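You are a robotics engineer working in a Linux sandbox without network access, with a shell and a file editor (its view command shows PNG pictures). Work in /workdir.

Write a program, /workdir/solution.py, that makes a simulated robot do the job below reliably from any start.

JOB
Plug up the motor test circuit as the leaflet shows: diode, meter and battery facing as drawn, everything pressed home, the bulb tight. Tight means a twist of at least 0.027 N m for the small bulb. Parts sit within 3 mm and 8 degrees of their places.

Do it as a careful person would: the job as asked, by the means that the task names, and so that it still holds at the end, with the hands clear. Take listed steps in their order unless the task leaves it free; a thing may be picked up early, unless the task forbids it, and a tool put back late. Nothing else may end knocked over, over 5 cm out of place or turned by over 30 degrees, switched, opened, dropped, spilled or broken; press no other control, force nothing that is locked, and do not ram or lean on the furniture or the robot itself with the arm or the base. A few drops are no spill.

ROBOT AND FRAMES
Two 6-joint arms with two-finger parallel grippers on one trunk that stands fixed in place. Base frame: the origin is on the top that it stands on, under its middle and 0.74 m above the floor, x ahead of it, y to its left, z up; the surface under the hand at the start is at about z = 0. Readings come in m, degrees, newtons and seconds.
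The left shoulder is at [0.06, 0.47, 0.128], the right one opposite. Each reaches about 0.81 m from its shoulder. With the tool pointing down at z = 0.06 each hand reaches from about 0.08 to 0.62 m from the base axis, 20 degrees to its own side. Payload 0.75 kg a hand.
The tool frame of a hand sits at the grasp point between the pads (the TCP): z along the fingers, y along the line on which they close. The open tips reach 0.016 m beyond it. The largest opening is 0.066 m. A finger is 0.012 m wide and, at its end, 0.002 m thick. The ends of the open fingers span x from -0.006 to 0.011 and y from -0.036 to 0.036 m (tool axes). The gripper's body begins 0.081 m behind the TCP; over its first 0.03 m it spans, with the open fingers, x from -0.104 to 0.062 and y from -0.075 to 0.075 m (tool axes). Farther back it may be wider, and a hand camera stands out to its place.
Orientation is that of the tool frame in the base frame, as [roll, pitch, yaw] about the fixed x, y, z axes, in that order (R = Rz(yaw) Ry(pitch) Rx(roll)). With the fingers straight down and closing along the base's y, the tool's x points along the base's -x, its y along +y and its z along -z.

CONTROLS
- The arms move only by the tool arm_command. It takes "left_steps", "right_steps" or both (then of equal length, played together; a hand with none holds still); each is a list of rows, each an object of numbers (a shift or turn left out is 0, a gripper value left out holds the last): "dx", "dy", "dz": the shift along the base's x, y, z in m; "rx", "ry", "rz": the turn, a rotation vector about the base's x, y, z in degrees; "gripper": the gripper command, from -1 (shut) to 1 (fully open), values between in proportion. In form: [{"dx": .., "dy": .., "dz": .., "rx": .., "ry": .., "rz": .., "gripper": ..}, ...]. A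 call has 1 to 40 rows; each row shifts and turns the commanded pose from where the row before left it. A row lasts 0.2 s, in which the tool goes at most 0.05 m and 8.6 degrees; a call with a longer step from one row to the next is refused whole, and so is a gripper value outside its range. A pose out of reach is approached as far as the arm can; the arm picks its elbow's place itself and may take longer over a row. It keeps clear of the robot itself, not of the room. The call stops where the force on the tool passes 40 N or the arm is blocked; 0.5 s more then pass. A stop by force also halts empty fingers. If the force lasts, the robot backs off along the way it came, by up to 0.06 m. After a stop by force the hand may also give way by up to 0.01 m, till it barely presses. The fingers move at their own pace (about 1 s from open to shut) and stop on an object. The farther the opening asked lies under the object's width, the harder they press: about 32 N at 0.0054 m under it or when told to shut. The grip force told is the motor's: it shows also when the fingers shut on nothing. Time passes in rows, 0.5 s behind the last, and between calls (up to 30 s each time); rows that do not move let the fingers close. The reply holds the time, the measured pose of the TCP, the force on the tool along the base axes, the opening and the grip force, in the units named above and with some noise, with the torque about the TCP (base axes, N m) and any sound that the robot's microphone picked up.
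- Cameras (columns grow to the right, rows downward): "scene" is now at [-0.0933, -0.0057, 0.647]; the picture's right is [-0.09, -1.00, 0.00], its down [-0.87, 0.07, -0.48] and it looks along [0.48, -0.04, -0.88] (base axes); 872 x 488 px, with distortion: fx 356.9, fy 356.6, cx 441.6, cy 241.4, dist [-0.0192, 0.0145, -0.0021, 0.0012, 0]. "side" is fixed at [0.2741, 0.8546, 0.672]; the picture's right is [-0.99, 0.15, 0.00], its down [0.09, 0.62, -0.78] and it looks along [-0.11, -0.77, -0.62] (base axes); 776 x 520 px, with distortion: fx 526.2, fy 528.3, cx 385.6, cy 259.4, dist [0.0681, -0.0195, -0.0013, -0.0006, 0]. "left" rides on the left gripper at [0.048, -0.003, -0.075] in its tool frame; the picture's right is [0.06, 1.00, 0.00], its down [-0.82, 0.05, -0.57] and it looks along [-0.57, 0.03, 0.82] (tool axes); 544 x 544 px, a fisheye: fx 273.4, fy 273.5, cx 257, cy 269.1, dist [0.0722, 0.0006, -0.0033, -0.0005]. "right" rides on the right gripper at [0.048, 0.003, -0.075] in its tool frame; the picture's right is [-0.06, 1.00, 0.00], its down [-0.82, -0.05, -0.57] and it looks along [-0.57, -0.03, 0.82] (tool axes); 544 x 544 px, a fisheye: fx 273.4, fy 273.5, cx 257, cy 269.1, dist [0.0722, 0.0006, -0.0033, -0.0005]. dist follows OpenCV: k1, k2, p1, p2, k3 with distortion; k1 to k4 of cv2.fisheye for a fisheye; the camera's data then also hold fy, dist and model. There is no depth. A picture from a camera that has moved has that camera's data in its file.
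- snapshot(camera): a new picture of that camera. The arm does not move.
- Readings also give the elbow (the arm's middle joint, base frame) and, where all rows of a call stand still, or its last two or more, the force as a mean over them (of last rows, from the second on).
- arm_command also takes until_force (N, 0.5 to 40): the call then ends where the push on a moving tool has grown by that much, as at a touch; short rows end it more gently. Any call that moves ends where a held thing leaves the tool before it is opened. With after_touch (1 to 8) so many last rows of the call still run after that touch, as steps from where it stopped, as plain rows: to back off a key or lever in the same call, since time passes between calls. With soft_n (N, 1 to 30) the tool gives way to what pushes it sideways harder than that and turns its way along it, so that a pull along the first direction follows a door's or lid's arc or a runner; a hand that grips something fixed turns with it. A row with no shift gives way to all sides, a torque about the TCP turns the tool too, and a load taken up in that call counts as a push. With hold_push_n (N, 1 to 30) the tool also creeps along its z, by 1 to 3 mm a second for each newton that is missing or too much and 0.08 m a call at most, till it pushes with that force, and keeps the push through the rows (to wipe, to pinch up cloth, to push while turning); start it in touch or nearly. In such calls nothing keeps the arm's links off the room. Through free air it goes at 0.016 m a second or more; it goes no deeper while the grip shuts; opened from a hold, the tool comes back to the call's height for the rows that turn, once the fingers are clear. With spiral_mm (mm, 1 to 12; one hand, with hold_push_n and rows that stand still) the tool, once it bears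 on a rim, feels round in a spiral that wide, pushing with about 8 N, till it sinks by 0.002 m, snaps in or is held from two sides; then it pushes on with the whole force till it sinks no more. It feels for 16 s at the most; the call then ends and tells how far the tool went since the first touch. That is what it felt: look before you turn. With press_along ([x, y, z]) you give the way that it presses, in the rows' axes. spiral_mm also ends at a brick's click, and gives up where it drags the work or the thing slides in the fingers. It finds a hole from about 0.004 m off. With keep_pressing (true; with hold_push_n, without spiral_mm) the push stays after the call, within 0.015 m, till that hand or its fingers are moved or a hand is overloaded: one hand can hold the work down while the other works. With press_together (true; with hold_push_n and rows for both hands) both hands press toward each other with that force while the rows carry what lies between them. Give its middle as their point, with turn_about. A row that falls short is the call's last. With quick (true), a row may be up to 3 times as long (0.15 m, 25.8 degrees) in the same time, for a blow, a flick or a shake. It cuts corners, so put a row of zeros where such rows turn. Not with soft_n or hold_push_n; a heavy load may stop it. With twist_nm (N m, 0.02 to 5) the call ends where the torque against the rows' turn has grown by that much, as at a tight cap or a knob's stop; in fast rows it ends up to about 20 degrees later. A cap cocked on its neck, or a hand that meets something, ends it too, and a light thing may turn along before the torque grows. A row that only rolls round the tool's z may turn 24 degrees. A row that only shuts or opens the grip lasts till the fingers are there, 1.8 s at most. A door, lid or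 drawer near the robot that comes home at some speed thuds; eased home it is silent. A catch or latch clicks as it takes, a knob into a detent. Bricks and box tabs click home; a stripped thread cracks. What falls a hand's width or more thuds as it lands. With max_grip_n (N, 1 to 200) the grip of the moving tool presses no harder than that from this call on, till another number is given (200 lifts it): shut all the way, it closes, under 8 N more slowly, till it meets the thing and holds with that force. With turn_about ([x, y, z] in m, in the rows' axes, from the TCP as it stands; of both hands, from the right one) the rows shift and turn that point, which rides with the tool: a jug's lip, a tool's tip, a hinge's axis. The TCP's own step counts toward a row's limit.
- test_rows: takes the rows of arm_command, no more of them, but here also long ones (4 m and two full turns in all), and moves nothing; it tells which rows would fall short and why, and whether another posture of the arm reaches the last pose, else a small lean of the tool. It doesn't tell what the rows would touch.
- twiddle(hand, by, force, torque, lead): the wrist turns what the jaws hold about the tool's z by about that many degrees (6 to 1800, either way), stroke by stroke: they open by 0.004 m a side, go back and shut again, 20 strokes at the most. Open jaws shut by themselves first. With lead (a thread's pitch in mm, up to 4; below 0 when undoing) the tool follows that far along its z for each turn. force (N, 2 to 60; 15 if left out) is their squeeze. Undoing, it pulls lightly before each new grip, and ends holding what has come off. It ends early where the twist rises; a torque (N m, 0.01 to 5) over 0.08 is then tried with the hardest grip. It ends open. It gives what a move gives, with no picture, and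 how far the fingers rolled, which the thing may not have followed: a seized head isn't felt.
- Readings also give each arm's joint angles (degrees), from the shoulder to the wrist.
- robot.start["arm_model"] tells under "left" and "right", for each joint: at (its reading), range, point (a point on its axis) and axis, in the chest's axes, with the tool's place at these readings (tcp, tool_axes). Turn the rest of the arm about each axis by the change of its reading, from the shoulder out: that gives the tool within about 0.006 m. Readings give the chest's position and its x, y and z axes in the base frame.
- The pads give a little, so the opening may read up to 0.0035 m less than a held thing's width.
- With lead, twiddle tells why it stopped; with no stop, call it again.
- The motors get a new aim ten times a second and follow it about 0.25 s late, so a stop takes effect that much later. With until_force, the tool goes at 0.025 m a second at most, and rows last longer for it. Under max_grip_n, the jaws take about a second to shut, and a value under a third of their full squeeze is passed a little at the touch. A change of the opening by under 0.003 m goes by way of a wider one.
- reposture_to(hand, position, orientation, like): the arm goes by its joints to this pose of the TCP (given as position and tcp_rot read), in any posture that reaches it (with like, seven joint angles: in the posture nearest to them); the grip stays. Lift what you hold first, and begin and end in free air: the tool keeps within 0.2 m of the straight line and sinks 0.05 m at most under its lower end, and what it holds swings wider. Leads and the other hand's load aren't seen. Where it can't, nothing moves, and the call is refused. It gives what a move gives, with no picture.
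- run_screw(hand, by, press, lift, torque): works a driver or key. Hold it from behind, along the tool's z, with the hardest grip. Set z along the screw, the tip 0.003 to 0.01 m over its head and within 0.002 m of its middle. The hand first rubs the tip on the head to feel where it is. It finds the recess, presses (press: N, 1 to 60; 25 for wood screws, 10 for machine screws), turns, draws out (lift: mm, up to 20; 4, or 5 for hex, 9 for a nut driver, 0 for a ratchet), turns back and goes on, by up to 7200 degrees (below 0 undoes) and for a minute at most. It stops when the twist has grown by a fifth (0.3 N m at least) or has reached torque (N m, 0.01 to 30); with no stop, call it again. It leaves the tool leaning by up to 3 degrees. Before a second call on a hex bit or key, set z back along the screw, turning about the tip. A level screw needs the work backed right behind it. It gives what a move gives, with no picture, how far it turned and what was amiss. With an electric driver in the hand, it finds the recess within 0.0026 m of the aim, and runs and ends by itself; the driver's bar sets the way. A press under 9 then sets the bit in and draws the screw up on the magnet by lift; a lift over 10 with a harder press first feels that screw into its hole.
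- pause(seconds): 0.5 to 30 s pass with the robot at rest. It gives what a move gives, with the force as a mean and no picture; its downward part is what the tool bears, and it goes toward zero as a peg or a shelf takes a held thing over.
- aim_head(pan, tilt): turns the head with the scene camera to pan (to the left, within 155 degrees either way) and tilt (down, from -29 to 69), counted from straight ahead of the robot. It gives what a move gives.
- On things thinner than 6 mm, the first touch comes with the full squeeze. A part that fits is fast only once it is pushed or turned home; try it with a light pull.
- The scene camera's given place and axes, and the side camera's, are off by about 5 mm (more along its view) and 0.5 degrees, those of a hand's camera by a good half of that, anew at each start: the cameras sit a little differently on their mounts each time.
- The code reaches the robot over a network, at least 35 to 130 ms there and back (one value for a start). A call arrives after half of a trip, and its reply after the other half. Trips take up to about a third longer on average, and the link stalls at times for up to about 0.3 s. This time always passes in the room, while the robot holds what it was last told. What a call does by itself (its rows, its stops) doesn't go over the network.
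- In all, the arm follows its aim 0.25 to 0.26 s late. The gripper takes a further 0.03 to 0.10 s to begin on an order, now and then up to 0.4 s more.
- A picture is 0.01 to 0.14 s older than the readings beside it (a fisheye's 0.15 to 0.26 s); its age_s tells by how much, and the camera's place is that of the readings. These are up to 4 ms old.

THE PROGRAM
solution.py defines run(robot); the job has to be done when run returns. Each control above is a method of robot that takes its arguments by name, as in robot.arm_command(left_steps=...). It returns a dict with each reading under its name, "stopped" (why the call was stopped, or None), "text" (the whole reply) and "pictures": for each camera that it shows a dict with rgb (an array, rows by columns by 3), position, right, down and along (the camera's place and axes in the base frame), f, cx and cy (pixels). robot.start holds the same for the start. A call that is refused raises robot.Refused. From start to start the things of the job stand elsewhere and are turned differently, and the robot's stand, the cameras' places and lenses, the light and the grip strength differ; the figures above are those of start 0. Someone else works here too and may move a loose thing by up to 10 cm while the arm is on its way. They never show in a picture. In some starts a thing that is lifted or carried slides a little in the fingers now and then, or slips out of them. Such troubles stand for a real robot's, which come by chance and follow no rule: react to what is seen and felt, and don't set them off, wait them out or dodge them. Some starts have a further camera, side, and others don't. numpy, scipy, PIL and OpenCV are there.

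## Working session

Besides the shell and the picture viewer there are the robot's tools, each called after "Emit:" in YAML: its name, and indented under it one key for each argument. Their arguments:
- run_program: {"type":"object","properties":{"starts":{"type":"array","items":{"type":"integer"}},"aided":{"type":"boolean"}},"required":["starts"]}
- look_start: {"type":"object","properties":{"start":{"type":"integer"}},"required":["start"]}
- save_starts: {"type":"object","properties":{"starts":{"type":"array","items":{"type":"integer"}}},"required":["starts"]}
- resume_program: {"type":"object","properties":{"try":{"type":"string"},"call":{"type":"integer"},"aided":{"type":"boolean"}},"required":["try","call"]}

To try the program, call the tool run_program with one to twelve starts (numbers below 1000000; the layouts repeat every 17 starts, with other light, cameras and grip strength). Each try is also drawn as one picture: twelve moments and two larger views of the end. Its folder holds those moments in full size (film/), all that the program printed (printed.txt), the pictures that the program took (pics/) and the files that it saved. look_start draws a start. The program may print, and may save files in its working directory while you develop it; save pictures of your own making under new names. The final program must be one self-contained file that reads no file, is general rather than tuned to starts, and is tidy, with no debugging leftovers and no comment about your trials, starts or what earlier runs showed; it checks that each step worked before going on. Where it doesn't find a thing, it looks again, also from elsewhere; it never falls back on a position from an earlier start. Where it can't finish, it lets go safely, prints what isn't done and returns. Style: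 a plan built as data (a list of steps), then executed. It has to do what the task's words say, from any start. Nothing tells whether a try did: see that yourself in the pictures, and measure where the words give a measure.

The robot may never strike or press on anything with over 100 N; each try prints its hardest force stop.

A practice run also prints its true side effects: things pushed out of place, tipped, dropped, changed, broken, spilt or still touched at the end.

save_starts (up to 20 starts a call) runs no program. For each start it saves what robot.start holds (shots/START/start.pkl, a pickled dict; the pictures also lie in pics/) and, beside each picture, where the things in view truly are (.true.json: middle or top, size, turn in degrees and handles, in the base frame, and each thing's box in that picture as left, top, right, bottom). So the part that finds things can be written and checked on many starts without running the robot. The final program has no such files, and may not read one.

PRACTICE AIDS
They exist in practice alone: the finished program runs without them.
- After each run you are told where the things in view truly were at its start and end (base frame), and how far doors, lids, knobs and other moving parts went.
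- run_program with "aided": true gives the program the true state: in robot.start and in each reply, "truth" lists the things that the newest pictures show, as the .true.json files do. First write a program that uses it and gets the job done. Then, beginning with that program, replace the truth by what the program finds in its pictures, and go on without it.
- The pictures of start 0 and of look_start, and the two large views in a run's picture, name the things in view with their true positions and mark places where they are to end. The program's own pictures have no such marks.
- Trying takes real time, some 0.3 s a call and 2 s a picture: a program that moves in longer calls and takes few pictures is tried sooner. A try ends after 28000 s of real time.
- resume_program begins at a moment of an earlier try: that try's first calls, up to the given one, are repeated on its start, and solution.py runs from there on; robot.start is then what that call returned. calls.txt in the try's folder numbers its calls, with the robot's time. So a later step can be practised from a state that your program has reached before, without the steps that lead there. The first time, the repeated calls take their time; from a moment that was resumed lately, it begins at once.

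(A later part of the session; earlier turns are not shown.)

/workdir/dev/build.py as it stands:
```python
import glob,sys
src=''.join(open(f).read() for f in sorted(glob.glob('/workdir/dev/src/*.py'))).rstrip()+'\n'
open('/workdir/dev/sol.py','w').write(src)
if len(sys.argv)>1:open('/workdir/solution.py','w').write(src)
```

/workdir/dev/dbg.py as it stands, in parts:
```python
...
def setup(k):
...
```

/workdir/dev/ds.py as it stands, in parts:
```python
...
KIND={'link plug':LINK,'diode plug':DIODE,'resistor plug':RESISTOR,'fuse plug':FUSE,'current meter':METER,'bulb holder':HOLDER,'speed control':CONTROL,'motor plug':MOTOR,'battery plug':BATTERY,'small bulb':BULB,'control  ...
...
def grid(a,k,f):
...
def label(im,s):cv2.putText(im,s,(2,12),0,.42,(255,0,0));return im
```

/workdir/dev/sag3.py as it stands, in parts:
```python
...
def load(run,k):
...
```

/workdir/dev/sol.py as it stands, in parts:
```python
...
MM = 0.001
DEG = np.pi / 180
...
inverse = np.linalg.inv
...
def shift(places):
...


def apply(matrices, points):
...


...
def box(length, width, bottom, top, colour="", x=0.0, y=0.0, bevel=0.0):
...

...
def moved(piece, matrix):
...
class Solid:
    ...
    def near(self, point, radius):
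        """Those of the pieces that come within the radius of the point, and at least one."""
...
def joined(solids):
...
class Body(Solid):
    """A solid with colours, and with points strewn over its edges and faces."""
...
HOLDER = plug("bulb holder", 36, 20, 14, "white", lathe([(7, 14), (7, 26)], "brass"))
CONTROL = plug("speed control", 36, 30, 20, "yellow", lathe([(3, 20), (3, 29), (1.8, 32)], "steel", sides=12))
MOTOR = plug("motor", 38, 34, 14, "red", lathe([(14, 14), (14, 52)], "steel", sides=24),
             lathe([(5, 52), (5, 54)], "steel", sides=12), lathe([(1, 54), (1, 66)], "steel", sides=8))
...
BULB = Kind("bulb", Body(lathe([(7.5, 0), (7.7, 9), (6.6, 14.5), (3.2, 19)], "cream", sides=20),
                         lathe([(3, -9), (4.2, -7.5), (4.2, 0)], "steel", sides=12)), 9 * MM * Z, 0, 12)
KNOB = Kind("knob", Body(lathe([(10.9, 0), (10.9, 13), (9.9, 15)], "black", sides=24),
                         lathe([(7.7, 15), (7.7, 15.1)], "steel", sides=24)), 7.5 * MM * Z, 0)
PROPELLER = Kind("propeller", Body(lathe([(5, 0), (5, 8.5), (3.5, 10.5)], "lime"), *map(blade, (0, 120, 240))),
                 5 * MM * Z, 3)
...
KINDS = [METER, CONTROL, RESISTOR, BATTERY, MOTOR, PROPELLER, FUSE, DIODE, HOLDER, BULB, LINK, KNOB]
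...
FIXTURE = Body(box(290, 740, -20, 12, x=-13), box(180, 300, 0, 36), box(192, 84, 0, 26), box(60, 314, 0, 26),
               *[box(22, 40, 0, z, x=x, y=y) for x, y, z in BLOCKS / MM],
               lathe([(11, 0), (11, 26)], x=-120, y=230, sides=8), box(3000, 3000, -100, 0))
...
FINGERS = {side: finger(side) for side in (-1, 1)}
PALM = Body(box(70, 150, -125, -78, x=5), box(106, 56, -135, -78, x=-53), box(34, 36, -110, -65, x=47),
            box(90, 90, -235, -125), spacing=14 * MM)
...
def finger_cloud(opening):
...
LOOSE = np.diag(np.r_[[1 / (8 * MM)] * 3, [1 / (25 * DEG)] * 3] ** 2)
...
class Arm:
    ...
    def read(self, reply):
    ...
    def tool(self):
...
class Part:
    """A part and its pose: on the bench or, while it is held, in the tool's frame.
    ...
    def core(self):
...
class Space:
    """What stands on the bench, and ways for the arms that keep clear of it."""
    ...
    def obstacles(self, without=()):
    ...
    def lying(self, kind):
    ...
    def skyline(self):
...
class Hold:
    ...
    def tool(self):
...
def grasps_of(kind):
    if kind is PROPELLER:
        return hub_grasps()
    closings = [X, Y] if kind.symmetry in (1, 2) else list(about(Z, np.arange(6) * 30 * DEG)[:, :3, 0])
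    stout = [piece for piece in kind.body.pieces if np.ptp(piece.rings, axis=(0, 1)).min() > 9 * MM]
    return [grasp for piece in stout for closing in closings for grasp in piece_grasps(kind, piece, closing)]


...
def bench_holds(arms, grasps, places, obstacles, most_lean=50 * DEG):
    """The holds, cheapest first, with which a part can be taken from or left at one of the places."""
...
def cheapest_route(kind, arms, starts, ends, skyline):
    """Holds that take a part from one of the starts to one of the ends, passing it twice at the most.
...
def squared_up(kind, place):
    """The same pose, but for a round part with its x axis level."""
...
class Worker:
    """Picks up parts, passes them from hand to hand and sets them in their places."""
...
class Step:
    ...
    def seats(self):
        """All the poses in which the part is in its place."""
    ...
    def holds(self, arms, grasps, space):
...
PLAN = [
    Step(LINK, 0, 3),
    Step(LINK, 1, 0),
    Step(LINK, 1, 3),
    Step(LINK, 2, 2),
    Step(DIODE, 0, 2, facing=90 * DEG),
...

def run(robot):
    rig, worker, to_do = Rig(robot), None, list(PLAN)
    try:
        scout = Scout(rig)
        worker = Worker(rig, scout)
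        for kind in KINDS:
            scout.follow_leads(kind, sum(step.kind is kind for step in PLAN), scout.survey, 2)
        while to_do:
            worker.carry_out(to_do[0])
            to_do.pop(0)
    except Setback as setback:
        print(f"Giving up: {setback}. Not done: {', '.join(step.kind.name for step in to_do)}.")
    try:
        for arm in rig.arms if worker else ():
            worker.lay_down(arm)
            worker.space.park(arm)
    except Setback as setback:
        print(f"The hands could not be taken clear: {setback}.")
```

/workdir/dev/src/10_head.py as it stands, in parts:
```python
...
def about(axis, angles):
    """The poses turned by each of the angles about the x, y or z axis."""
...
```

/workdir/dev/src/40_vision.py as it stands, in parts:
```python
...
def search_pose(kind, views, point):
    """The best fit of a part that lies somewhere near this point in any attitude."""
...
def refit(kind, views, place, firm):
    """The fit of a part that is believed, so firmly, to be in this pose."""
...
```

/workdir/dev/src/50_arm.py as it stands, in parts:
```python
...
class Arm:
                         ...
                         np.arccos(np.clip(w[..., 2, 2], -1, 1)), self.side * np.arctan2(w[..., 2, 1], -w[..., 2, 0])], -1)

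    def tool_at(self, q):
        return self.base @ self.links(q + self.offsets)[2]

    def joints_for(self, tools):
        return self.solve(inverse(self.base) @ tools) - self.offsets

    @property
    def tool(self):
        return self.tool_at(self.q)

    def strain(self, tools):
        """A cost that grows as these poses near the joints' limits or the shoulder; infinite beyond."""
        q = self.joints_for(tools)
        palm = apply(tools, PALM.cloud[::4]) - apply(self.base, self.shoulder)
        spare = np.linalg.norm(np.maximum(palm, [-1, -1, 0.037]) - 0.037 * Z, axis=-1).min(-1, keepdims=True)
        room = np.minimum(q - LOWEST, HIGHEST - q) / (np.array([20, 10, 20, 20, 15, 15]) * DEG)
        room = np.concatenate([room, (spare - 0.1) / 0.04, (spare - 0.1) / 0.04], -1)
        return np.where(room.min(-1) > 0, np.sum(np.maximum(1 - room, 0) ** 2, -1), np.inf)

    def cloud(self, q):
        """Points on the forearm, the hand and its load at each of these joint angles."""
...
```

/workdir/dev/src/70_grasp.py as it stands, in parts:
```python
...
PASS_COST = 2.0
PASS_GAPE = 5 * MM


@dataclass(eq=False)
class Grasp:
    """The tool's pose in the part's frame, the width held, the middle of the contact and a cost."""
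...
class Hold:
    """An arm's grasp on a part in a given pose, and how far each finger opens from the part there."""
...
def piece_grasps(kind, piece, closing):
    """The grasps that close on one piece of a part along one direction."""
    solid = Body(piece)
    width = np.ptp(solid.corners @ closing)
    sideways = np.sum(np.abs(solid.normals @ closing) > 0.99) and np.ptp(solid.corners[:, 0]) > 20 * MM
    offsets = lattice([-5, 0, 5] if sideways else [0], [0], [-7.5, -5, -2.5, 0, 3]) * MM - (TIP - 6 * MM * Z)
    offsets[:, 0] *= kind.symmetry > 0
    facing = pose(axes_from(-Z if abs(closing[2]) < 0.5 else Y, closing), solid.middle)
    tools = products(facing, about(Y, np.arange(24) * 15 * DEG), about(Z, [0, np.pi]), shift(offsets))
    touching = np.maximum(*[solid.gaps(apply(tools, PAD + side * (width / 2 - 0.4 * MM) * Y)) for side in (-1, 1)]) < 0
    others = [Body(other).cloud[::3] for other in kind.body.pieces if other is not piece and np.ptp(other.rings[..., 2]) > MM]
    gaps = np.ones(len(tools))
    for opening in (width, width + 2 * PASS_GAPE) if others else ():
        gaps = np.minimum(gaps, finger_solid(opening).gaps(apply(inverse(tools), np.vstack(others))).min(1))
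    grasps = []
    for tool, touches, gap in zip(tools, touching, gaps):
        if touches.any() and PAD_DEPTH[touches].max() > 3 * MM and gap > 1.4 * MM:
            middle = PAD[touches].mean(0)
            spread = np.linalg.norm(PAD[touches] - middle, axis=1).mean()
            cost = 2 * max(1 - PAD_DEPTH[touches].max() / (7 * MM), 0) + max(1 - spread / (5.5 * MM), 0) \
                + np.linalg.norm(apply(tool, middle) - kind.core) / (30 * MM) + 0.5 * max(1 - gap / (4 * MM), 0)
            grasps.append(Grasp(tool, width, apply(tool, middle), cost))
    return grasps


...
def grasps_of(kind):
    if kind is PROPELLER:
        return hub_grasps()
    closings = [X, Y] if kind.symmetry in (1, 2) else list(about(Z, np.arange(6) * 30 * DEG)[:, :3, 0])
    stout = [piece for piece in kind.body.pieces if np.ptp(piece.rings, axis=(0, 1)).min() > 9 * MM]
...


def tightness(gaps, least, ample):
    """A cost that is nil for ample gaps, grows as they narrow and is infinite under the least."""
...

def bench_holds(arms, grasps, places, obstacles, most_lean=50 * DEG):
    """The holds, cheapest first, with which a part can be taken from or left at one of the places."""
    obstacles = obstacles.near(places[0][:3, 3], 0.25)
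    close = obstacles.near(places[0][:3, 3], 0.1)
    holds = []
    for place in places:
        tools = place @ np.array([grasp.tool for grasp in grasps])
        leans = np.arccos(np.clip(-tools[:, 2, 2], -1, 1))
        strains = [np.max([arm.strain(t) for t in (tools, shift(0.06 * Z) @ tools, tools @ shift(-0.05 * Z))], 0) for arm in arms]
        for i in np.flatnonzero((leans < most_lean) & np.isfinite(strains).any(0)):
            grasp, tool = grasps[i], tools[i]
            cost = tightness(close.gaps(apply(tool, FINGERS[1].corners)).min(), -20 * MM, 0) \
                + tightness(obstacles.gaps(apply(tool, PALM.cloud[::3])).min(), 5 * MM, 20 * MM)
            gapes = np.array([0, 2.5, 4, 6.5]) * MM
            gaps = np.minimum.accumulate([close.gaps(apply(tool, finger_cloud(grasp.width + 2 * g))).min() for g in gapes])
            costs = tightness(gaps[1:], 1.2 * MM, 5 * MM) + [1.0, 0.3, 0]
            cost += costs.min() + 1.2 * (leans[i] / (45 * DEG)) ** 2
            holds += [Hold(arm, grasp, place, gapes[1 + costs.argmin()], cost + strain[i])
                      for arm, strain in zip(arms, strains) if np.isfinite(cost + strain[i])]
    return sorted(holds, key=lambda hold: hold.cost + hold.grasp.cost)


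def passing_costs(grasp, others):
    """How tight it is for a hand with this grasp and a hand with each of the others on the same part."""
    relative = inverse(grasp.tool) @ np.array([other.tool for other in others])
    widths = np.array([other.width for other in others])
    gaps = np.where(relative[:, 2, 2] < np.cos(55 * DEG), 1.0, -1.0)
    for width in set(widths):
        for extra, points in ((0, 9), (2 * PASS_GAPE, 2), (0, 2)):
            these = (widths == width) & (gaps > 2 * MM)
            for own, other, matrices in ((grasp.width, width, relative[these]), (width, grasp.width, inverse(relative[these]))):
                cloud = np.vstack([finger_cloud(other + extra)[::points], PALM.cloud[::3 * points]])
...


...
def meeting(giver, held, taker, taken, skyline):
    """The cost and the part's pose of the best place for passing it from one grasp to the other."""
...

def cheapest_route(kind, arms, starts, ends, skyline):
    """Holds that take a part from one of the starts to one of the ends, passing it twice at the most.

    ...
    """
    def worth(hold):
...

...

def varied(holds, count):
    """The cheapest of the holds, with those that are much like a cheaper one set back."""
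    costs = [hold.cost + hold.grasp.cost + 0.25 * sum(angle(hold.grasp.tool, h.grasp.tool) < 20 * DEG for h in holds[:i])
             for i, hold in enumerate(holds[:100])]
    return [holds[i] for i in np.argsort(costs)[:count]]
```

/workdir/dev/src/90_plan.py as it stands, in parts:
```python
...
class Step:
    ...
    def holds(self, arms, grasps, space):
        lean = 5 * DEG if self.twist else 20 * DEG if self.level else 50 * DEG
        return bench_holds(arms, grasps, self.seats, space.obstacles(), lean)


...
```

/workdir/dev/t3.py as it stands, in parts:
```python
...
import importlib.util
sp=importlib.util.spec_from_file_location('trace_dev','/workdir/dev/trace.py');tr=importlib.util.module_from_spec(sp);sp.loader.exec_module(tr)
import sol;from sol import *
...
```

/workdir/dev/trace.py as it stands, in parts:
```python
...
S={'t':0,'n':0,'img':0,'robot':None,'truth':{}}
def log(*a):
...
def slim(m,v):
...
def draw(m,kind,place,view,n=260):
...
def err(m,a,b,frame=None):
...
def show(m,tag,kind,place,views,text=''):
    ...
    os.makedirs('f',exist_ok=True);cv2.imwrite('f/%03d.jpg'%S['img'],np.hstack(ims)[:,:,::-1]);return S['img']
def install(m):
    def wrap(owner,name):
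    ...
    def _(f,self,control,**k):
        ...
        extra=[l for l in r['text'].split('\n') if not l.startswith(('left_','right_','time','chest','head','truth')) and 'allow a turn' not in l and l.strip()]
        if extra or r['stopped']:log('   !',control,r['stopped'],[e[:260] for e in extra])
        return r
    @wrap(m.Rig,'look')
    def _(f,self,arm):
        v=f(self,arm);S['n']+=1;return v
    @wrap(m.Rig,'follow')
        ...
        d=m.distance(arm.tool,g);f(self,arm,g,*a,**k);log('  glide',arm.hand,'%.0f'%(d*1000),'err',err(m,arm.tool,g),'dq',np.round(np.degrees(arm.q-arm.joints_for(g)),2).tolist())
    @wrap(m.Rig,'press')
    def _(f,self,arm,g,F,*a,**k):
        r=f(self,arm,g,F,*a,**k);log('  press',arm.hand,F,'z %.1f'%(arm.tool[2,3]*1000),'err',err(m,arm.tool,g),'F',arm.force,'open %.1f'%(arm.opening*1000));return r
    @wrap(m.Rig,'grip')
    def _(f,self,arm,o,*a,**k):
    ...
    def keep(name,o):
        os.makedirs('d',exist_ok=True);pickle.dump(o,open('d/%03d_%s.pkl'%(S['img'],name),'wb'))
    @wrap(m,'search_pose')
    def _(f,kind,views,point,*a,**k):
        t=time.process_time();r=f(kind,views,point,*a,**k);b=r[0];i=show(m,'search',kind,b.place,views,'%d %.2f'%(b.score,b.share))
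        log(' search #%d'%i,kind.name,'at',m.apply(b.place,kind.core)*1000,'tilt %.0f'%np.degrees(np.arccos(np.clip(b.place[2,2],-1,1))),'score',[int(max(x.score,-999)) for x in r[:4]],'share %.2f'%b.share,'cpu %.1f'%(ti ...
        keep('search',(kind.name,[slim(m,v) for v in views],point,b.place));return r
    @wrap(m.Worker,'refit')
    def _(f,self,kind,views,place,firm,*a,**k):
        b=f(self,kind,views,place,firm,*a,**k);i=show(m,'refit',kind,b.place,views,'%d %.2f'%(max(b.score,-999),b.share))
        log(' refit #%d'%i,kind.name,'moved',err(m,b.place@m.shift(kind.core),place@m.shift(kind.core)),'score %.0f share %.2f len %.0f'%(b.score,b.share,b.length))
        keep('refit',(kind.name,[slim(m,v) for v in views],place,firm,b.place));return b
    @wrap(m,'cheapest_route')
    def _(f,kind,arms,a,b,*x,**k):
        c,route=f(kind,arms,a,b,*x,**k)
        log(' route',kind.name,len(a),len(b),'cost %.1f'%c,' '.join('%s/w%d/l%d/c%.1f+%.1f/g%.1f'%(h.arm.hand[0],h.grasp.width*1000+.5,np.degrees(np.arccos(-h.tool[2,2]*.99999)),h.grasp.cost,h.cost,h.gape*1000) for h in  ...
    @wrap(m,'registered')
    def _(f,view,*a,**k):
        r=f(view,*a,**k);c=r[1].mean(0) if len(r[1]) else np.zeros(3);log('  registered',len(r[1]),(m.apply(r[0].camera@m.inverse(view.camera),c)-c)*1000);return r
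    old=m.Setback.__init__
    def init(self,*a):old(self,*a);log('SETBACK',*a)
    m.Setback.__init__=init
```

```bash
cd /workdir/dev; sed -i 's/min() > 9 \* MM\]/min() > 8 * MM]/' src/70_grasp.py; python3 - <<'E'
s=open('trace.py').read()
i=s.index("    @wrap(m.Rig,'press')");j=s.index("    @wrap(m.Rig,'grip')")
s=s[:i]+'''    @wrap(m.Rig,'bear_down')
    def _(f,self,arm,push,**k):
        T=arm.tool;r=f(self,arm,push,**k);log('  bear',arm.hand,push,k,'snap' if r else '-','went',err(m,arm.tool,T),'open %.1f'%(arm.opening*1000),'part z %.1f'%(1000*(arm.tool@arm.load.place)[2,3]));return r
'''+s[j:]
i=s.index("    @wrap(m,'search_pose')");j=s.index("    @wrap(m,'cheapest_route')")
s=s[:i]+'''    @wrap(m,'search_pose')
    def _(f,kind,views,point,*a,**k):
        t=time.process_time();b=f(kind,views,point,*a,**k);i=show(m,'search',kind,b.place,views,'%d %.2f'%(max(b.score,-999),b.share))
        log(' search #%d'%i,kind.name,'at',m.apply(b.place,kind.core)*1000,'tilt %.0f'%np.degrees(np.arccos(np.clip(b.place[2,2],-1,1))),'score %.0f share %.2f'%(b.score,b.share),'cpu %.1f'%(time.process_time()-t))
        keep('search',(kind.name,[slim(m,v) for v in views],point,b.place));return b
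    @wrap(m,'refit')
    def _(f,kind,views,place,firm,*a,**k):
        b=f(kind,views,place,firm,*a,**k);i=show(m,'refit',kind,b.place,views,'%d %.2f'%(max(b.score,-999),b.share))
        log(' refit #%d'%i,kind.name,'moved',err(m,b.place@m.shift(kind.core),place@m.shift(kind.core)),'score %.0f share %.2f len %.0f'%(b.score,b.share,b.length))
        keep('refit',(kind.name,[slim(m,v) for v in views],place,firm,b.place));return b
    @wrap(m,'search_grip')
    def _(f,kind,view,tool,place,*a,**k):
        b=f(kind,view,tool,place,*a,**k);i=show(m,'grip',kind,b.place,[view],'%d %.2f'%(max(b.score,-999),b.share))
        log(' inhand #%d'%i,kind.name,'moved(tool)',err(m,b.place@m.shift(kind.core),place@m.shift(kind.core),tool),'score %.0f share %.2f len %.0f'%(b.score,b.share,b.length))
        keep('grip',(kind.name,[slim(m,view)],tool,place,b.place));return b
    @wrap(m.Survey,'leads')
    def _(f,self,kind,*a,**k):
        t=time.process_time();r=f(self,kind,*a,**k);log(' leads',kind.name,len(r),*['(%.0f,%.0f):%.0f'%(p[0]*1000,p[1]*1000,s) for p,s in sorted(r,key=lambda x:-x[1])[:6]],'cpu %.1f'%(time.process_time()-t));return r
    @wrap(m.Worker,'carry_out')
    def _(f,self,step):
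        log('=====',step.kind.name,step.row,step.column,'cpu %.0f wall %.0f'%(time.process_time(),time.time()-T0));checkpoint(m,self,step);return f(self,step)
'''+s[j:]
s=s.replace("def install(m):",'''T0=time.time()
def checkpoint(m,w,step):
    os.makedirs('c',exist_ok=True);K=m.KINDS.index
    d=dict(n=S['n'],step=m.PLAN.index(step),stand=w.scout.stand,arms=[{k:v for k,v in a.__dict__.items() if k not in('load','grasp')} for a in w.rig.arms],
           loose=[(K(p.kind),p.place,[slim(m,v) for v in p.views]) for p in w.space.loose],seated=[(K(p.kind),p.place) for p in w.space.seated])
    pickle.dump(d,open('c/%03d.pkl'%S['n'],'wb'))
def restore(m,robot,path):
    d=pickle.load(open(path,'rb'));rig=object.__new__(m.Rig);rig.robot=robot;rig.arms=[]
    for a in d['arms']:x=object.__new__(m.Arm);x.__dict__.update(a,load=None,grasp=None);rig.arms.append(x)
    sc=object.__new__(m.Scout);sc.rig,sc.stand,sc.duds,sc.survey=rig,d['stand'],[],None;sc.space=m.Space(rig,sc.stand)
    for k,p,V in d['loose']:
        for v in V:v.rgb=cv2.imdecode(v.rgb,1)
        sc.space.loose.append(m.Part(m.KINDS[k],p,V))
    sc.space.seated=[m.Part(m.KINDS[k],p) for k,p in d['seated']];S['n']=d['n'];return m.Worker(rig,sc),d['step']
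def install(m):''')
s=s.replace("""def _(f,self,arm):
        v=f(self,arm);S['n']+=1;return v""","""def _(f,self,arm,*a,**k):
        v=f(self,arm,*a,**k);S['n']+=1;return v
    @wrap(m.Scout,'head_view')
    def _(f,*a,**k):
        v=f(*a,**k);S['n']+=1;return v""")
s=s.replace("if extra or r['stopped']:log('   !',control,r['stopped'],[e[:260] for e in extra])","if extra or r['stopped']:log('   !',control,[e[:200] for e in extra])")
open('trace.py','w').write(s)
open('head.txt','w').write('''import sys,importlib.util,traceback,time
def _load(name,path):
    sp=importlib.util.spec_from_file_location(name,path);m=importlib.util.module_from_spec(sp);sys.modules[name]=m;sp.loader.exec_module(m);return m
tr=_load('trace_dev','/workdir/dev/trace.py');sol=_load('sol','/workdir/dev/sol.py');tr.install(sol);log=tr.log
from sol import *
''')
open('t4.py','w').write(open('head.txt').read()+'''
def run(robot):
    sol.PLAN[:]=[s for s in sol.PLAN if s.kind in(HOLDER,BULB,CONTROL,KNOB,MOTOR,PROPELLER)];sol.ATTEMPTS=2
    try:sol.run(robot)
    except Exception:log(traceback.format_exc());print(traceback.format_exc()[-500:])
    print('cpu %.0f wall %.0f'%(time.process_time(),time.time()-tr.T0))
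''')
E
python3 build.py
cat > evplan.py <<'E'
from dbg import *
from multiprocessing import Pool
FITS=pickle.load(open('/workdir/data/fits.pkl','rb'))
NAME={k.name:k for k in KIND.values()}
def one(k):
    rig,sp=setup(k);sp.loose=[Part(NAME[f['name']],squared_up(NAME[f['name']],f['place'])) for f in FITS if f['k']==k];out=[]
    for step in PLAN:
        kind=step.kind;P=sp.lying(kind)
        if P:
            p=min(P,key=lambda p:abs(p.core[1]-step.seats[0,1,3]));t0=time.process_time();G=grasps_of(kind);t1=time.process_time()
            a=bench_holds(rig.arms,G,[p.place],sp.obstacles([p]));b=step.holds(rig.arms,G,sp);t2=time.process_time()
            c,route=cheapest_route(kind,rig.arms,a,b,sp.skyline());t3=time.process_time()
            s='%2d %-13s a%4d b%4d tilt%4d cost %.1f t %.1f %.1f %.1f '%(k,kind.name,len(a),len(b),np.degrees(np.arccos(np.clip(p.place[2,2],-1,1))),c,t1-t0,t2-t1,t3-t2)
            if route:s+=' '.join('%s/w%d/l%d/c%.1f+%.1f'%(h.arm.hand[0],h.grasp.width*1000+.5,np.degrees(np.arccos(-h.tool[2,2]*.99999)),h.grasp.cost,h.cost) for h in route)
            else:s+=str(p.core*1000)
            out.append(s);sp.loose.remove(p)
        sp.seated.append(Part(kind,step.seats[0]))
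    return out
if __name__=='__main__':
    for o in Pool(2).imap(one,eval(sys.argv[1])):print('\n'.join(o))
E
time python3 evplan.py "range(17)" > /tmp/plan.txt; grep -E "^ [01] " /tmp/plan.txt; echo; awk '{for(i=1;i<=NF;i++)if($i=="cost"&&($(i+1)=="inf"||$(i+1)+0>7.5))print}' /tmp/plan.txt
```

```text
 0 link          a 120 b 506 tilt  89 cost 4.7 t 0.1 0.6 0.9 r/w32/l0/c0.5+0.0 l/w14/l51/c0.2+0.0 l/w14/l30/c0.2+1.5
 0 link          a  44 b 670 tilt  90 cost 3.7 t 0.0 0.7 0.9 l/w32/l0/c0.5+0.0 r/w14/l45/c0.2+0.0 r/w14/l30/c0.2+0.5
 0 link          a  24 b 676 tilt  88 cost 4.2 t 0.0 0.7 0.8 r/w32/l17/c0.7+0.4 l/w14/l53/c0.2+0.0 l/w14/l30/c0.2+0.5
 0 link          a  25 b 948 tilt  90 cost 3.3 t 0.0 0.9 1.1 l/w32/l14/c0.4+0.3 r/w14/l53/c0.1+0.0 r/w14/l0/c0.1+0.0
 0 diode         a 176 b 282 tilt 179 cost 3.4 t 0.1 0.5 1.0 r/w36/l0/c0.1+0.0 l/w20/l66/c0.1+0.0 l/w20/l15/c0.1+0.4
 0 resistor      a  73 b 740 tilt  90 cost 3.6 t 0.1 1.3 1.0 r/w36/l14/c0.5+0.5 l/w20/l52/c0.1+0.0 l/w20/l15/c0.1+0.1
 0 meter         a 124 b 280 tilt  40 cost 2.7 t 0.1 0.4 0.0 l/w46/l4/c0.4+1.1 l/w46/l45/c0.4+1.2
 0 bulb holder   a 135 b 555 tilt  90 cost 3.1 t 0.2 1.7 0.0 l/w36/l45/c0.5+1.2 l/w36/l45/c0.5+1.4
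 0 bulb          a 312 b 396 tilt   0 cost 1.3 t 0.3 1.4 0.0 l/w15/l0/c1.3+0.0 l/w15/l0/c1.3+0.0
 0 speed control a  63 b 708 tilt  89 cost 3.4 t 0.1 1.3 1.0 r/w36/l15/c0.2+0.2 l/w30/l51/c0.2+0.0 l/w30/l30/c0.2+0.5
 0 fuse          a 244 b 942 tilt 179 cost 3.1 t 0.1 1.7 1.4 l/w36/l0/c0.1+0.0 r/w20/l107/c0.1+0.0 r/w20/l0/c0.1+0.1
 0 knob          a 522 b4752 tilt   0 cost 1.1 t 0.5 11.7 0.0 r/w22/l15/c0.8+0.2 r/w22/l15/c0.8+0.1
 0 motor         a 131 b 982 tilt  95 cost 3.0 t 0.5 3.1 1.1 r/w38/l5/c0.2+0.0 l/w34/l47/c0.5+0.0 l/w34/l0/c0.5+0.0
 0 propeller     a   0 b   0 tilt 176 cost inf t 0.0 0.0 0.0 [-117.68  -275.556   25.811]
 0 battery       a 178 b 342 tilt  60 cost 2.2 t 0.3 1.2 0.0 l/w56/l30/c1.1+0.5 l/w56/l30/c1.1+0.5
 1 link          a 109 b 618 tilt  89 cost 4.6 t 0.1 0.7 1.0 l/w32/l45/c0.2+1.8 r/w14/l85/c0.1+0.0 r/w14/l0/c0.1+0.0
 1 link          a   3 b 856 tilt  89 cost 7.1 t 0.0 0.9 0.2 l/w32/l14/c0.7+2.9 r/w14/l37/c0.5+0.0 r/w14/l15/c0.5+0.1
 1 link          a  94 b 734 tilt   0 cost 0.5 t 0.0 1.0 0.0 r/w14/l15/c0.1+0.2 r/w14/l15/c0.1+0.1
 1 link          a  16 b 880 tilt  90 cost inf t 0.0 0.7 0.6 [-148.475  390.559    7.196]
 1 diode         a 293 b 309 tilt   2 cost 0.1 t 0.1 0.7 0.0 r/w36/l2/c0.1+0.0 r/w36/l0/c0.1+0.0
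 1 resistor      a  81 b 862 tilt  90 cost 2.8 t 0.1 1.5 1.2 r/w36/l0/c0.2+0.0 l/w20/l45/c0.1+0.0 l/w20/l15/c0.1+0.2
 1 meter         a 336 b 378 tilt   0 cost 0.1 t 0.1 0.8 0.0 l/w46/l0/c0.1+0.0 l/w46/l0/c0.1+0.0
 1 bulb holder   a  39 b 710 tilt  90 cost 3.2 t 0.2 1.6 1.0 l/w36/l14/c0.2+0.1 r/w20/l53/c0.5+0.0 r/w20/l0/c0.5+0.0
 1 bulb          a 177 b 792 tilt   0 cost 1.3 t 0.3 1.5 0.0 l/w15/l0/c1.3+0.0 l/w15/l0/c1.3+0.0
 1 speed control a 100 b 656 tilt 143 cost 5.4 t 0.1 1.3 2.5 r/w30/l21/c0.1+0.4 l/w36/l46/c0.2+0.0 r/w30/l45/c0.2+0.0 r/w30/l0/c0.2+0.0
 1 fuse          a 143 b1028 tilt  90 cost 2.5 t 0.1 1.8 1.1 l/w36/l0/c0.2+0.0 r/w20/l45/c0.1+0.0 r/w20/l0/c0.1+0.0
 1 knob          a 300 b4752 tilt   0 cost inf t 0.4 11.3 0.3 [-141.891  213.208   19.239]
 1 motor         a 188 b1208 tilt  94 cost 3.1 t 0.4 3.1 1.1 r/w38/l4/c0.2+0.0 l/w34/l47/c0.5+0.0 l/w34/l15/c0.5+0.2
 1 propeller     a   0 b  66 tilt 168 cost inf t 0.0 0.2 0.0 [-117.391 -275.43    24.025]
 1 battery       a 394 b 425 tilt   1 cost 0.4 t 0.3 1.2 0.0 l/w26/l1/c0.4+0.0 l/w26/l0/c0.4+0.0

 0 propeller     a   0 b   0 tilt 176 cost inf t 0.0 0.0 0.0 [-117.68  -275.556   25.811]
 1 link          a  16 b 880 tilt  90 cost inf t 0.0 0.7 0.6 [-148.475  390.559    7.196]
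 1 knob          a 300 b4752 tilt   0 cost inf t 0.4 11.3 0.3 [-141.891  213.208   19.239]
 1 propeller     a   0 b  66 tilt 168 cost inf t 0.0 0.2 0.0 [-117.391 -275.43    24.025]
 2 link          a   0 b 618 tilt  91 cost inf t 0.0 0.6 0.0 [ 150.384 -223.678   13.323]
 2 propeller     a   0 b  66 tilt 176 cost inf t 0.0 0.2 0.0 [-118.643 -274.406   24.234]
 3 knob          a 138 b4752 tilt  90 cost inf t 0.0 11.9 0.2 [-90.991 388.643  10.764]
 3 propeller     a   0 b   0 tilt 175 cost inf t 0.0 0.0 0.0 [-118.03  -275.09    25.685]
 4 knob          a 360 b4752 tilt   0 cost inf t 0.0 11.6 0.1 [145.953 389.202   7.548]
 4 propeller     a   0 b  66 tilt 176 cost inf t 0.0 0.2 0.0 [-118.737 -275.118   24.61 ]
 5 knob          a  57 b4752 tilt   0 cost inf t 0.0 11.2 0.1 [180.166 246.78    7.097]
 5 propeller     a   0 b   0 tilt 170 cost inf t 0.0 0.0 0.0 [-115.327 -275.854   23.812]
 6 knob          a 522 b4752 tilt   0 cost inf t 0.0 11.2 0.3 [-214.439  187.643    7.491]
 6 propeller     a   0 b   0 tilt 175 cost inf t 0.0 0.0 0.0 [-117.137 -275.332   26.514]
 7 link          a   0 b 674 tilt  90 cost inf t 0.0 0.7 0.0 [ 91.253 278.495  18.737]
 7 bulb          a  17 b 396 tilt  90 cost inf t 0.0 1.2 0.2 [-83.598 398.08    7.775]
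 7 knob          a 420 b4752 tilt   0 cost inf t 0.0 11.4 0.1 [-212.23   273.205    7.869]
 7 propeller     a   0 b   0 tilt 176 cost inf t 0.0 0.0 0.0 [-117.068 -275.301   26.647]
 8 fuse          a   0 b1028 tilt  89 cost inf t 0.0 1.9 0.0 [-10.238 337.945  21.782]
 8 knob          a 471 b4752 tilt   0 cost inf t 0.0 11.6 0.1 [ -8.659 407.792   7.427]
 8 propeller     a   0 b  66 tilt 176 cost inf t 0.0 0.2 0.0 [-117.92  -275.202   25.554]
 9 bulb          a  49 b 396 tilt   0 cost inf t 0.0 1.3 0.2 [-173.454  346.548   18.155]
 9 knob          a  57 b4752 tilt   0 cost inf t 0.0 10.7 0.1 [-155.107  400.172    7.399]
 9 propeller     a   0 b   0 tilt 177 cost inf t 0.0 0.0 0.0 [-116.725 -275.567   26.397]
10 diode         a   0 b 309 tilt  93 cost inf t 0.0 0.5 0.0 [ 158.435 -116.497   16.109]
10 bulb          a  17 b 792 tilt  89 cost 7.8 t 0.0 1.4 0.3 l/w8/l30/c2.4+1.6 r/w15/l78/c1.4+0.0 r/w15/l0/c1.4+0.0
10 knob          a 441 b4752 tilt   0 cost inf t 0.0 11.4 0.1 [-59.866 272.654  19.322]
10 propeller     a   0 b  66 tilt 175 cost inf t 0.0 0.2 0.0 [-118.372 -275.213   25.641]
11 link          a   0 b 664 tilt  92 cost inf t 0.0 0.8 0.0 [-217.016  154.658    5.762]
11 bulb holder   a   1 b 539 tilt  90 cost 8.9 t 0.0 1.7 0.0 l/w14/l45/c2.4+4.9 l/w14/l45/c2.4+1.6
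11 knob          a 198 b4752 tilt   0 cost inf t 0.0 11.0 0.1 [-116.374  414.117    7.672]
11 propeller     a   0 b   0 tilt 177 cost inf t 0.0 0.0 0.0 [-118.188 -275.521   25.327]
12 knob          a 459 b4752 tilt   0 cost inf t 0.0 11.1 0.1 [ 84.501 394.454   7.358]
12 propeller     a   0 b   0 tilt 176 cost inf t 0.0 0.0 0.0 [-117.902 -275.373   26.507]
13 link          a   0 b 658 tilt  91 cost inf t 0.0 0.5 0.0 [-176.651  376.085    8.531]
13 knob          a 102 b4752 tilt  90 cost inf t 0.0 11.0 0.1 [-48.794 381.807  10.846]
13 propeller     a   0 b   0 tilt 175 cost inf t 0.0 0.0 0.0 [-116.421 -275.567   26.513]
14 knob          a 315 b4752 tilt   0 cost inf t 0.0 11.6 0.1 [-193.17   307.545    7.441]
14 propeller     a   0 b   0 tilt 176 cost inf t 0.0 0.0 0.0 [-118.349 -275.243   24.945]
15 propeller     a   0 b  66 tilt 174 cost inf t 0.0 0.2 0.0 [-117.676 -274.852   25.673]
16 link          a   0 b 676 tilt  89 cost inf t 0.0 0.7 0.0 [-179.541  352.762    6.928]
16 diode         a   1 b 282 tilt  91 cost 8.7 t 0.0 0.4 0.1 r/w36/l43/c0.4+5.2 l/w20/l49/c0.1+0.0 l/w20/l15/c0.1+0.4
16 bulb          a 250 b 396 tilt   0 cost inf t 0.0 1.3 0.2 [-144.806 -108.584   30.112]
16 knob          a 489 b4752 tilt   0 cost inf t 0.0 11.4 0.1 [  6.202 397.187   7.404]
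16 propeller     a   0 b   0 tilt 176 cost inf t 0.0 0.0 0.0 [-119.797 -274.975   24.257]
real	5m25.659s
user	10m13.293s
sys	0m2.064s
```

```bash
cd /workdir/dev; cat > x.py <<'E'
from dbg import *
import sol
FITS=pickle.load(open('/workdir/data/fits.pkl','rb'));NAME={k.name:k for k in KIND.values()}
CASES=[(1,-148,390),(2,150,-223),(7,91,278),(8,-10,337),(10,158,-116),(11,-217,154),(13,-176,376),(16,-179,352),(7,-83,398)]
ims=[]
for k,x,y in CASES:
    rig,sp=setup(k);sp.loose=[Part(NAME[f['name']],squared_up(NAME[f['name']],f['place'])) for f in FITS if f['k']==k]
    p=min(sp.loose,key=lambda p:np.linalg.norm(p.core[:2]*1000-[x,y]));G=grasps_of(p.kind);floor=Body(box(3000,3000,-100,0))
    n=lambda ob,lean=50:(lambda h:'%d(%.1f)'%(len(h),h[0].cost+h[0].grasp.cost) if h else '0')(bench_holds(rig.arms,G,[p.place],ob,lean*DEG))
    print(k,p.kind.name,'base',apply(inverse(rig.arms[0].base),p.core)*1000,'all',n(sp.obstacles([p])),'lean70',n(sp.obstacles([p]),70),'no parts',n(joined([FIXTURE,sp.furniture])),'fixture only',n(FIXTURE),'floor',n(floor),'z',p.place[:3,2])
    L,parts=load(k);q=min(parts,key=lambda q:np.linalg.norm(q['c']-p.core))
    ims+=[label(draw(p.kind,p.place,v,260,size=.035),'%d'%k) for v in q['views'][:2]]
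grid(ims,6,'a.png')
E
python3 x.py
```

```text
1 link base [141.525 340.559   7.196] all 16(1.5) lean70 16(1.5) no parts 16(1.5) fixture only 16(1.5) floor 16(1.2) z [ 0.045 -0.999 -0.   ]
2 link base [ 440.384 -273.678   13.323] all 0 lean70 0 no parts 0 fixture only 60(1.5) floor 60(1.5) z [-0.044  0.999 -0.027]
7 link base [431.253 278.495  18.737] all 0 lean70 0 no parts 0 fixture only 0 floor 197(0.0) z [ 0.897  0.441 -0.003]
8 fuse base [279.762 287.945  21.782] all 0 lean70 0 no parts 0 fixture only 0 floor 204(0.0) z [0.272 0.962 0.001]
10 diode base [ 448.435 -166.497   16.109] all 0 lean70 0 no parts 0 fixture only 64(0.5) floor 64(0.5) z [-0.044 -0.997 -0.059]
11 link base [122.984 154.658   5.762] all 0 lean70 0 no parts 80(0.6) fixture only 98(0.6) floor 99(0.6) z [-0.631 -0.774 -0.051]
13 link base [163.349 376.085   8.531] all 0 lean70 0 no parts 0 fixture only 0 floor 0 z [-0.065 -0.997 -0.03 ]
16 link base [160.459 352.762   6.928] all 0 lean70 0 no parts 19(1.6) fixture only 19(1.6) floor 21(1.4) z [ 0.99  -0.14   0.004]
7 bulb base [256.402 398.08    7.775] all 17(1.5) lean70 17(1.5) no parts 18(1.5) fixture only 18(1.5) floor 18(1.5) z [ 0.06  -0.998 -0.002]
```

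View /workdir/v/a.png

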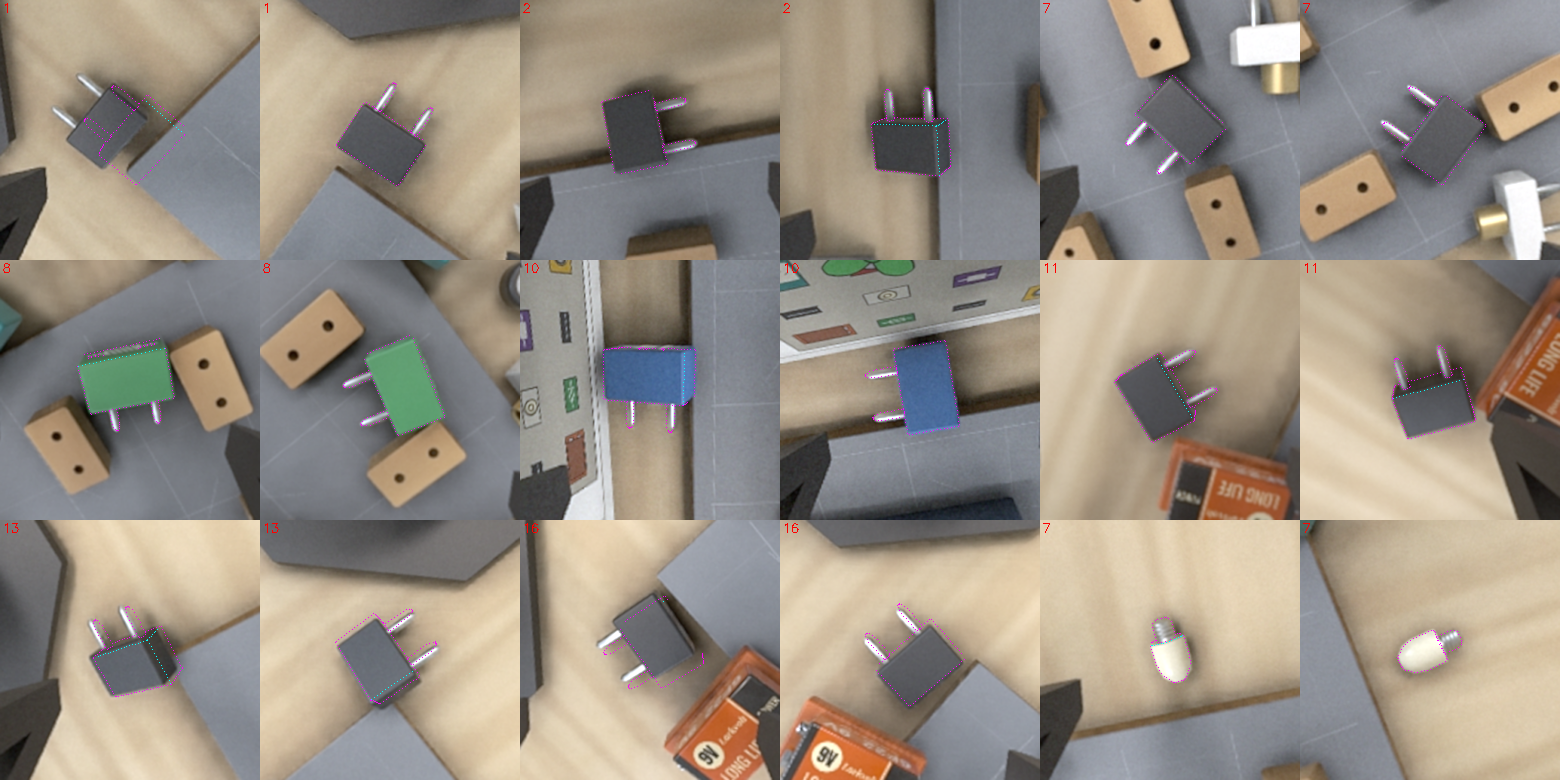

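```bash
cd /workdir/dev; python3 - <<'E'
def sub(f,a,b,n=1):
    s=open(f).read();assert a in s,(f,a);open(f,'w').write(s.replace(a,b,n))
def cut(f,a,b):
    s=open(f).read();i=s.index(a);j=s.index(b,i) if b else len(s);open(f,'w').write(s[:i]+s[j:])
f='src/70_grasp.py'
sub(f,'closings = [X, Y] if kind.symmetry in (1, 2) else','closings = [X, Y, Z] if kind.symmetry else')
cut(f,'def bench_holds','def passing_costs')
sub(f,'def passing_costs','''def bench_holds(arms, grasps, places, obstacles, most_lean=50 * DEG):
    """The holds, cheapest first, with which a part can be taken from or left at one of the places."""
    obstacles = obstacles.near(places[0][:3, 3], 0.25)
    close = obstacles.near(places[0][:3, 3], 0.1)
    gapes = np.array([0, 2.5, 4, 6.5]) * MM
    holds, known = [], {}

    def room(tool, width):
        """How tight it is for the hand in this pose, and how far its fingers can gape."""
        cost = tightness(obstacles.gaps(apply(tool, PALM.cloud[::3])).min(), 5 * MM, 20 * MM)
        if np.isinf(cost) or close.gaps(apply(tool, FINGERS[1].corners + width / 2 * Y)).min() < 0:
            return np.inf, 0
        gaps = np.minimum.accumulate([close.gaps(apply(tool, finger_cloud(width + 2 * gape))).min() for gape in gapes])
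        costs = tightness(gaps[1:], 1.2 * MM, 5 * MM) + [1.0, 0.3, 0]
        return cost + costs.min(), gapes[1 + costs.argmin()]

    for place in places:
        tools = place @ np.array([grasp.tool for grasp in grasps])
        upright = np.flatnonzero(-tools[:, 2, 2] > np.cos(most_lean))
        tools = tools[upright]
        strains = [np.max([arm.strain(t) for t in (tools, shift(0.04 * Z) @ tools, tools @ shift(-0.045 * Z))], 0) for arm in arms]
        for i in np.flatnonzero(np.isfinite(strains).any(0)):
            grasp, tool = grasps[upright[i]], tools[i]
            key = tuple(np.round(np.r_[tool[:3].ravel(), grasp.width], 4))
            cost, gape = known[key] = known.get(key) or room(tool, grasp.width)
            cost += 1.2 * (np.arccos(min(-tool[2, 2], 1)) / (45 * DEG)) ** 2
            holds += [Hold(arm, grasp, place, gape, cost + strain[i]) for arm, strain in zip(arms, strains)]
    return sorted((hold for hold in holds if np.isfinite(hold.cost)), key=lambda hold: hold.worth)


def passing_costs''')
sub(f,'''    @property
    def opening(self):''','''    @property
    def worth(self):
        return self.cost + self.grasp.cost

    @property
    def opening(self):''')
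cut(f,'def cheapest_route',None)
open(f,'a').write('''def varied(holds, count):
    """The cheapest of the holds, with those that are much like a cheaper one set back."""
    ups = np.array([hold.grasp.tool[2, :3] for hold in holds[:1500]])
    widths = np.array([hold.grasp.width for hold in holds[:1500]])
    alike_ones = np.tril((ups @ ups.T > np.cos(10 * DEG)) & (np.abs(widths[:, None] - widths) < MM), -1).sum(1)
    return [holds[i] for i in np.argsort([hold.worth for hold in holds[:1500]] + 0.5 * np.sqrt(alike_ones))[:count]]


def single_passes(firsts, lasts):
    """Chains with one pass, each given as its cost, its start, the grasps taken over and its end."""
    lasts = list({hold.grasp: hold for hold in lasts[::-1]}.values())[::-1]
    for a in varied(firsts, 24):
        facing = [b for b in lasts if a.grasp.tool[:3, 2] @ b.grasp.tool[:3, 2] < np.cos(LEAST_SPLAY)][:150]
        if facing:
            costs = passing_costs(a.grasp, [b.grasp for b in facing]) + [b.worth for b in facing]
            yield from ((a.worth + PASS_COST + costs[i], a, [facing[i].grasp], facing[i]) for i in np.argsort(costs)[:2])


def double_passes(kind, firsts, lasts):
    """Chains in which the other hand holds the part while the first takes a new grasp."""
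    middles = sorted(grasps_of(kind), key=lambda grasp: grasp.cost)[:700]
    firsts, lasts = varied(firsts, 6), varied(lasts, 6)
    tight = {hold: passing_costs(hold.grasp, middles) for hold in firsts + lasts}
    for a, b in itertools.product(firsts, lasts):
        costs = tight[a] + tight[b] + [grasp.cost for grasp in middles]
        yield a.worth + b.worth + 2 * PASS_COST + costs.min(), a, [middles[costs.argmin()], b.grasp], b


def cheapest_route(kind, arms, starts, ends, skyline):
    """Holds that take a part from one of the starts to one of the ends, passing it twice at the most.

    The first is the start and the last the end; those between are where the other hand takes over.
    """
    finishes = {(hold.arm, hold.grasp): hold for hold in ends[::-1]}
    routes = [(a.worth + finishes[a.arm, a.grasp].cost, [a, finishes[a.arm, a.grasp]])
              for a in starts if (a.arm, a.grasp) in finishes] + [(np.inf, None)]
    for passes in (1, 2):
        chains, best = [], min(cost for cost, _ in routes)
        for arm in arms:
            firsts = [a for a in starts if a.arm is arm]
            lasts = [b for b in ends if (b.arm is arm) == (passes == 2)]
            if firsts and lasts and firsts[0].worth + lasts[0].worth + passes * (PASS_COST + 0.5) < best:
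                chains += single_passes(firsts, lasts) if passes == 1 else double_passes(kind, firsts, lasts)
        for cost, start, grasps, end in sorted((c for c in chains if c[0] < best), key=lambda chain: chain[0])[:14]:
            route = [start]
            for grasp in grasps:
                giver = route[-1].arm
                taker = arms[giver is arms[0]]
                more, place = meeting(giver, route[-1].grasp, taker, grasp, skyline)
                route.append(Hold(taker, grasp, place))
                cost += more
            if np.isfinite(cost):
                routes.append((cost, route + [end]))
    return min(routes, key=lambda route: route[0])


''')
sub(f,'PASS_GAPE = 5 * MM\n','PASS_GAPE = 5 * MM\nLEAST_SPLAY = 55 * DEG\n')
sub(f,'relative[:, 2, 2] < np.cos(55 * DEG)','relative[:, 2, 2] < np.cos(LEAST_SPLAY)')
sub(f,"            grasps.append(Grasp(tool, width, apply(tool, middle), cost))","            grasps.append(Grasp(tool, width, apply(tool, middle), cost + 0.5 * abs(closing[2])))")
f='src/50_arm.py'
sub(f,"palm = apply(tools, PALM.cloud[::4])","palm = apply(tools, PALM.corners[:24])")
f='src/90_plan.py'
sub(f,"lean = 5 * DEG if self.twist else 20 * DEG if self.level else 50 * DEG\n        return bench_holds(arms, grasps, self.seats, space.obstacles(), lean)","return bench_holds(arms, grasps, self.seats, space.obstacles(), (5 if self.twist else 50) * DEG)")
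E
python3 build.py; python3 x.py | cut -c1-150
cat > x2.py <<'E'
from ds import *
ims=[]
for k in range(0,17,2):
    L,parts=load(k);p=[q for q in parts if q['kind'] is PROPELLER][0];f=search_pose(PROPELLER,p['views'][:2],p['c'])
    up=f.place if f.place[2,2]>0 else f.place@shift(3.75*MM*Z)@about(X,np.pi)@shift(-3.75*MM*Z)
    a=refit(PROPELLER,p['views'][:2],up,LOOSE);b=refit(PROPELLER,p['views'][:2],up@shift(3.75*MM*Z)@about(X,np.pi)@shift(-3.75*MM*Z),LOOSE)
    print(k,f.place[:3,3]*1000,'tilt %.0f'%np.degrees(np.arccos(f.place[2,2])),'%.0f up %.0f down %.0f'%(f.score,a.score,b.score),a.place[:3,3]*1000,'%.0f'%np.degrees(np.arccos(a.place[2,2])),'yaw %.0f'%(np.degrees(np.arctan2(a.place[1,0],a.place[0,0]))%120))
    if k<6:ims+=[draw(PROPELLER,a.place,v,500,size=.016) for v in p['views'][:2]]
grid(ims,3,'a.png')
E
python3 x2.py
```

```text
1 link base [141.525 340.559   7.196] all 21(1.7) lean70 21(1.7) no parts 21(1.7) fixture only 21(1.7) floor 23(1.4) z [ 0.045 -0.999 -0.   ]
2 link base [ 440.384 -273.678   13.323] all 8(1.4) lean70 8(1.4) no parts 8(1.4) fixture only 82(1.3) floor 83(1.3) z [-0.044  0.999 -0.027]
7 link base [431.253 278.495  18.737] all 20(1.2) lean70 20(1.2) no parts 20(1.2) fixture only 21(1.2) floor 223(0.0) z [ 0.897  0.441 -0.003]
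8 fuse base [279.762 287.945  21.782] all 24(1.1) lean70 24(1.1) no parts 24(1.1) fixture only 24(1.1) floor 231(0.0) z [0.272 0.962 0.001]
10 diode base [ 448.435 -166.497   16.109] all 8(1.3) lean70 8(1.3) no parts 8(1.3) fixture only 82(0.5) floor 83(0.5) z [-0.044 -0.997 -0.059]
11 link base [122.984 154.658   5.762] all 18(1.5) lean70 18(1.5) no parts 108(0.6) fixture only 126(0.6) floor 131(0.6) z [-0.631 -0.774 -0.051]
13 link base [163.349 376.085   8.531] all 3(3.0) lean70 3(3.0) no parts 3(3.0) fixture only 3(3.0) floor 4(2.9) z [-0.065 -0.997 -0.03 ]
16 link base [160.459 352.762   6.928] all 1(5.4) lean70 1(5.4) no parts 26(2.1) fixture only 26(2.1) floor 28(1.4) z [ 0.99  -0.14   0.004]
7 bulb base [256.402 398.08    7.775] all 17(1.7) lean70 17(1.7) no parts 18(1.7) fixture only 18(1.7) floor 18(1.7) z [ 0.06  -0.998 -0.002]
0 [-117.917 -275.338   30.458] tilt 179 540 up 590 down 597 [-117.833 -275.382   22.984] 1 yaw 98
2 [-118.687 -274.259   29.083] tilt 179 558 up 587 down 595 [-118.634 -274.305   21.589] 1 yaw 98
4 [-118.728 -274.791   29.37 ] tilt 179 541 up 590 down 595 [-118.648 -274.829   21.899] 1 yaw 98
6 [-117.21  -275.121   31.126] tilt 179 522 up 575 down 587 [-117.125 -275.172   23.652] 1 yaw 98
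8 [-118.002 -275.068   30.226] tilt 179 539 up 575 down 584 [-117.915 -275.121   22.749] 1 yaw 98
10 [-118.653 -274.837   30.057] tilt 179 530 up 591 down 597 [-118.588 -274.914   22.562] 1 yaw 98
12 [-117.95  -275.225   31.304] tilt 179 497 up 557 down 565 [-117.901 -275.249   23.807] 1 yaw 98
14 [-118.595 -274.836   29.746] tilt 179 547 up 584 down 588 [-118.541 -274.854   22.258] 1 yaw 98
16 [-120.096 -274.699   28.919] tilt 179 523 up 554 down 558 [-120.022 -274.775   21.409] 1 yaw 98
```

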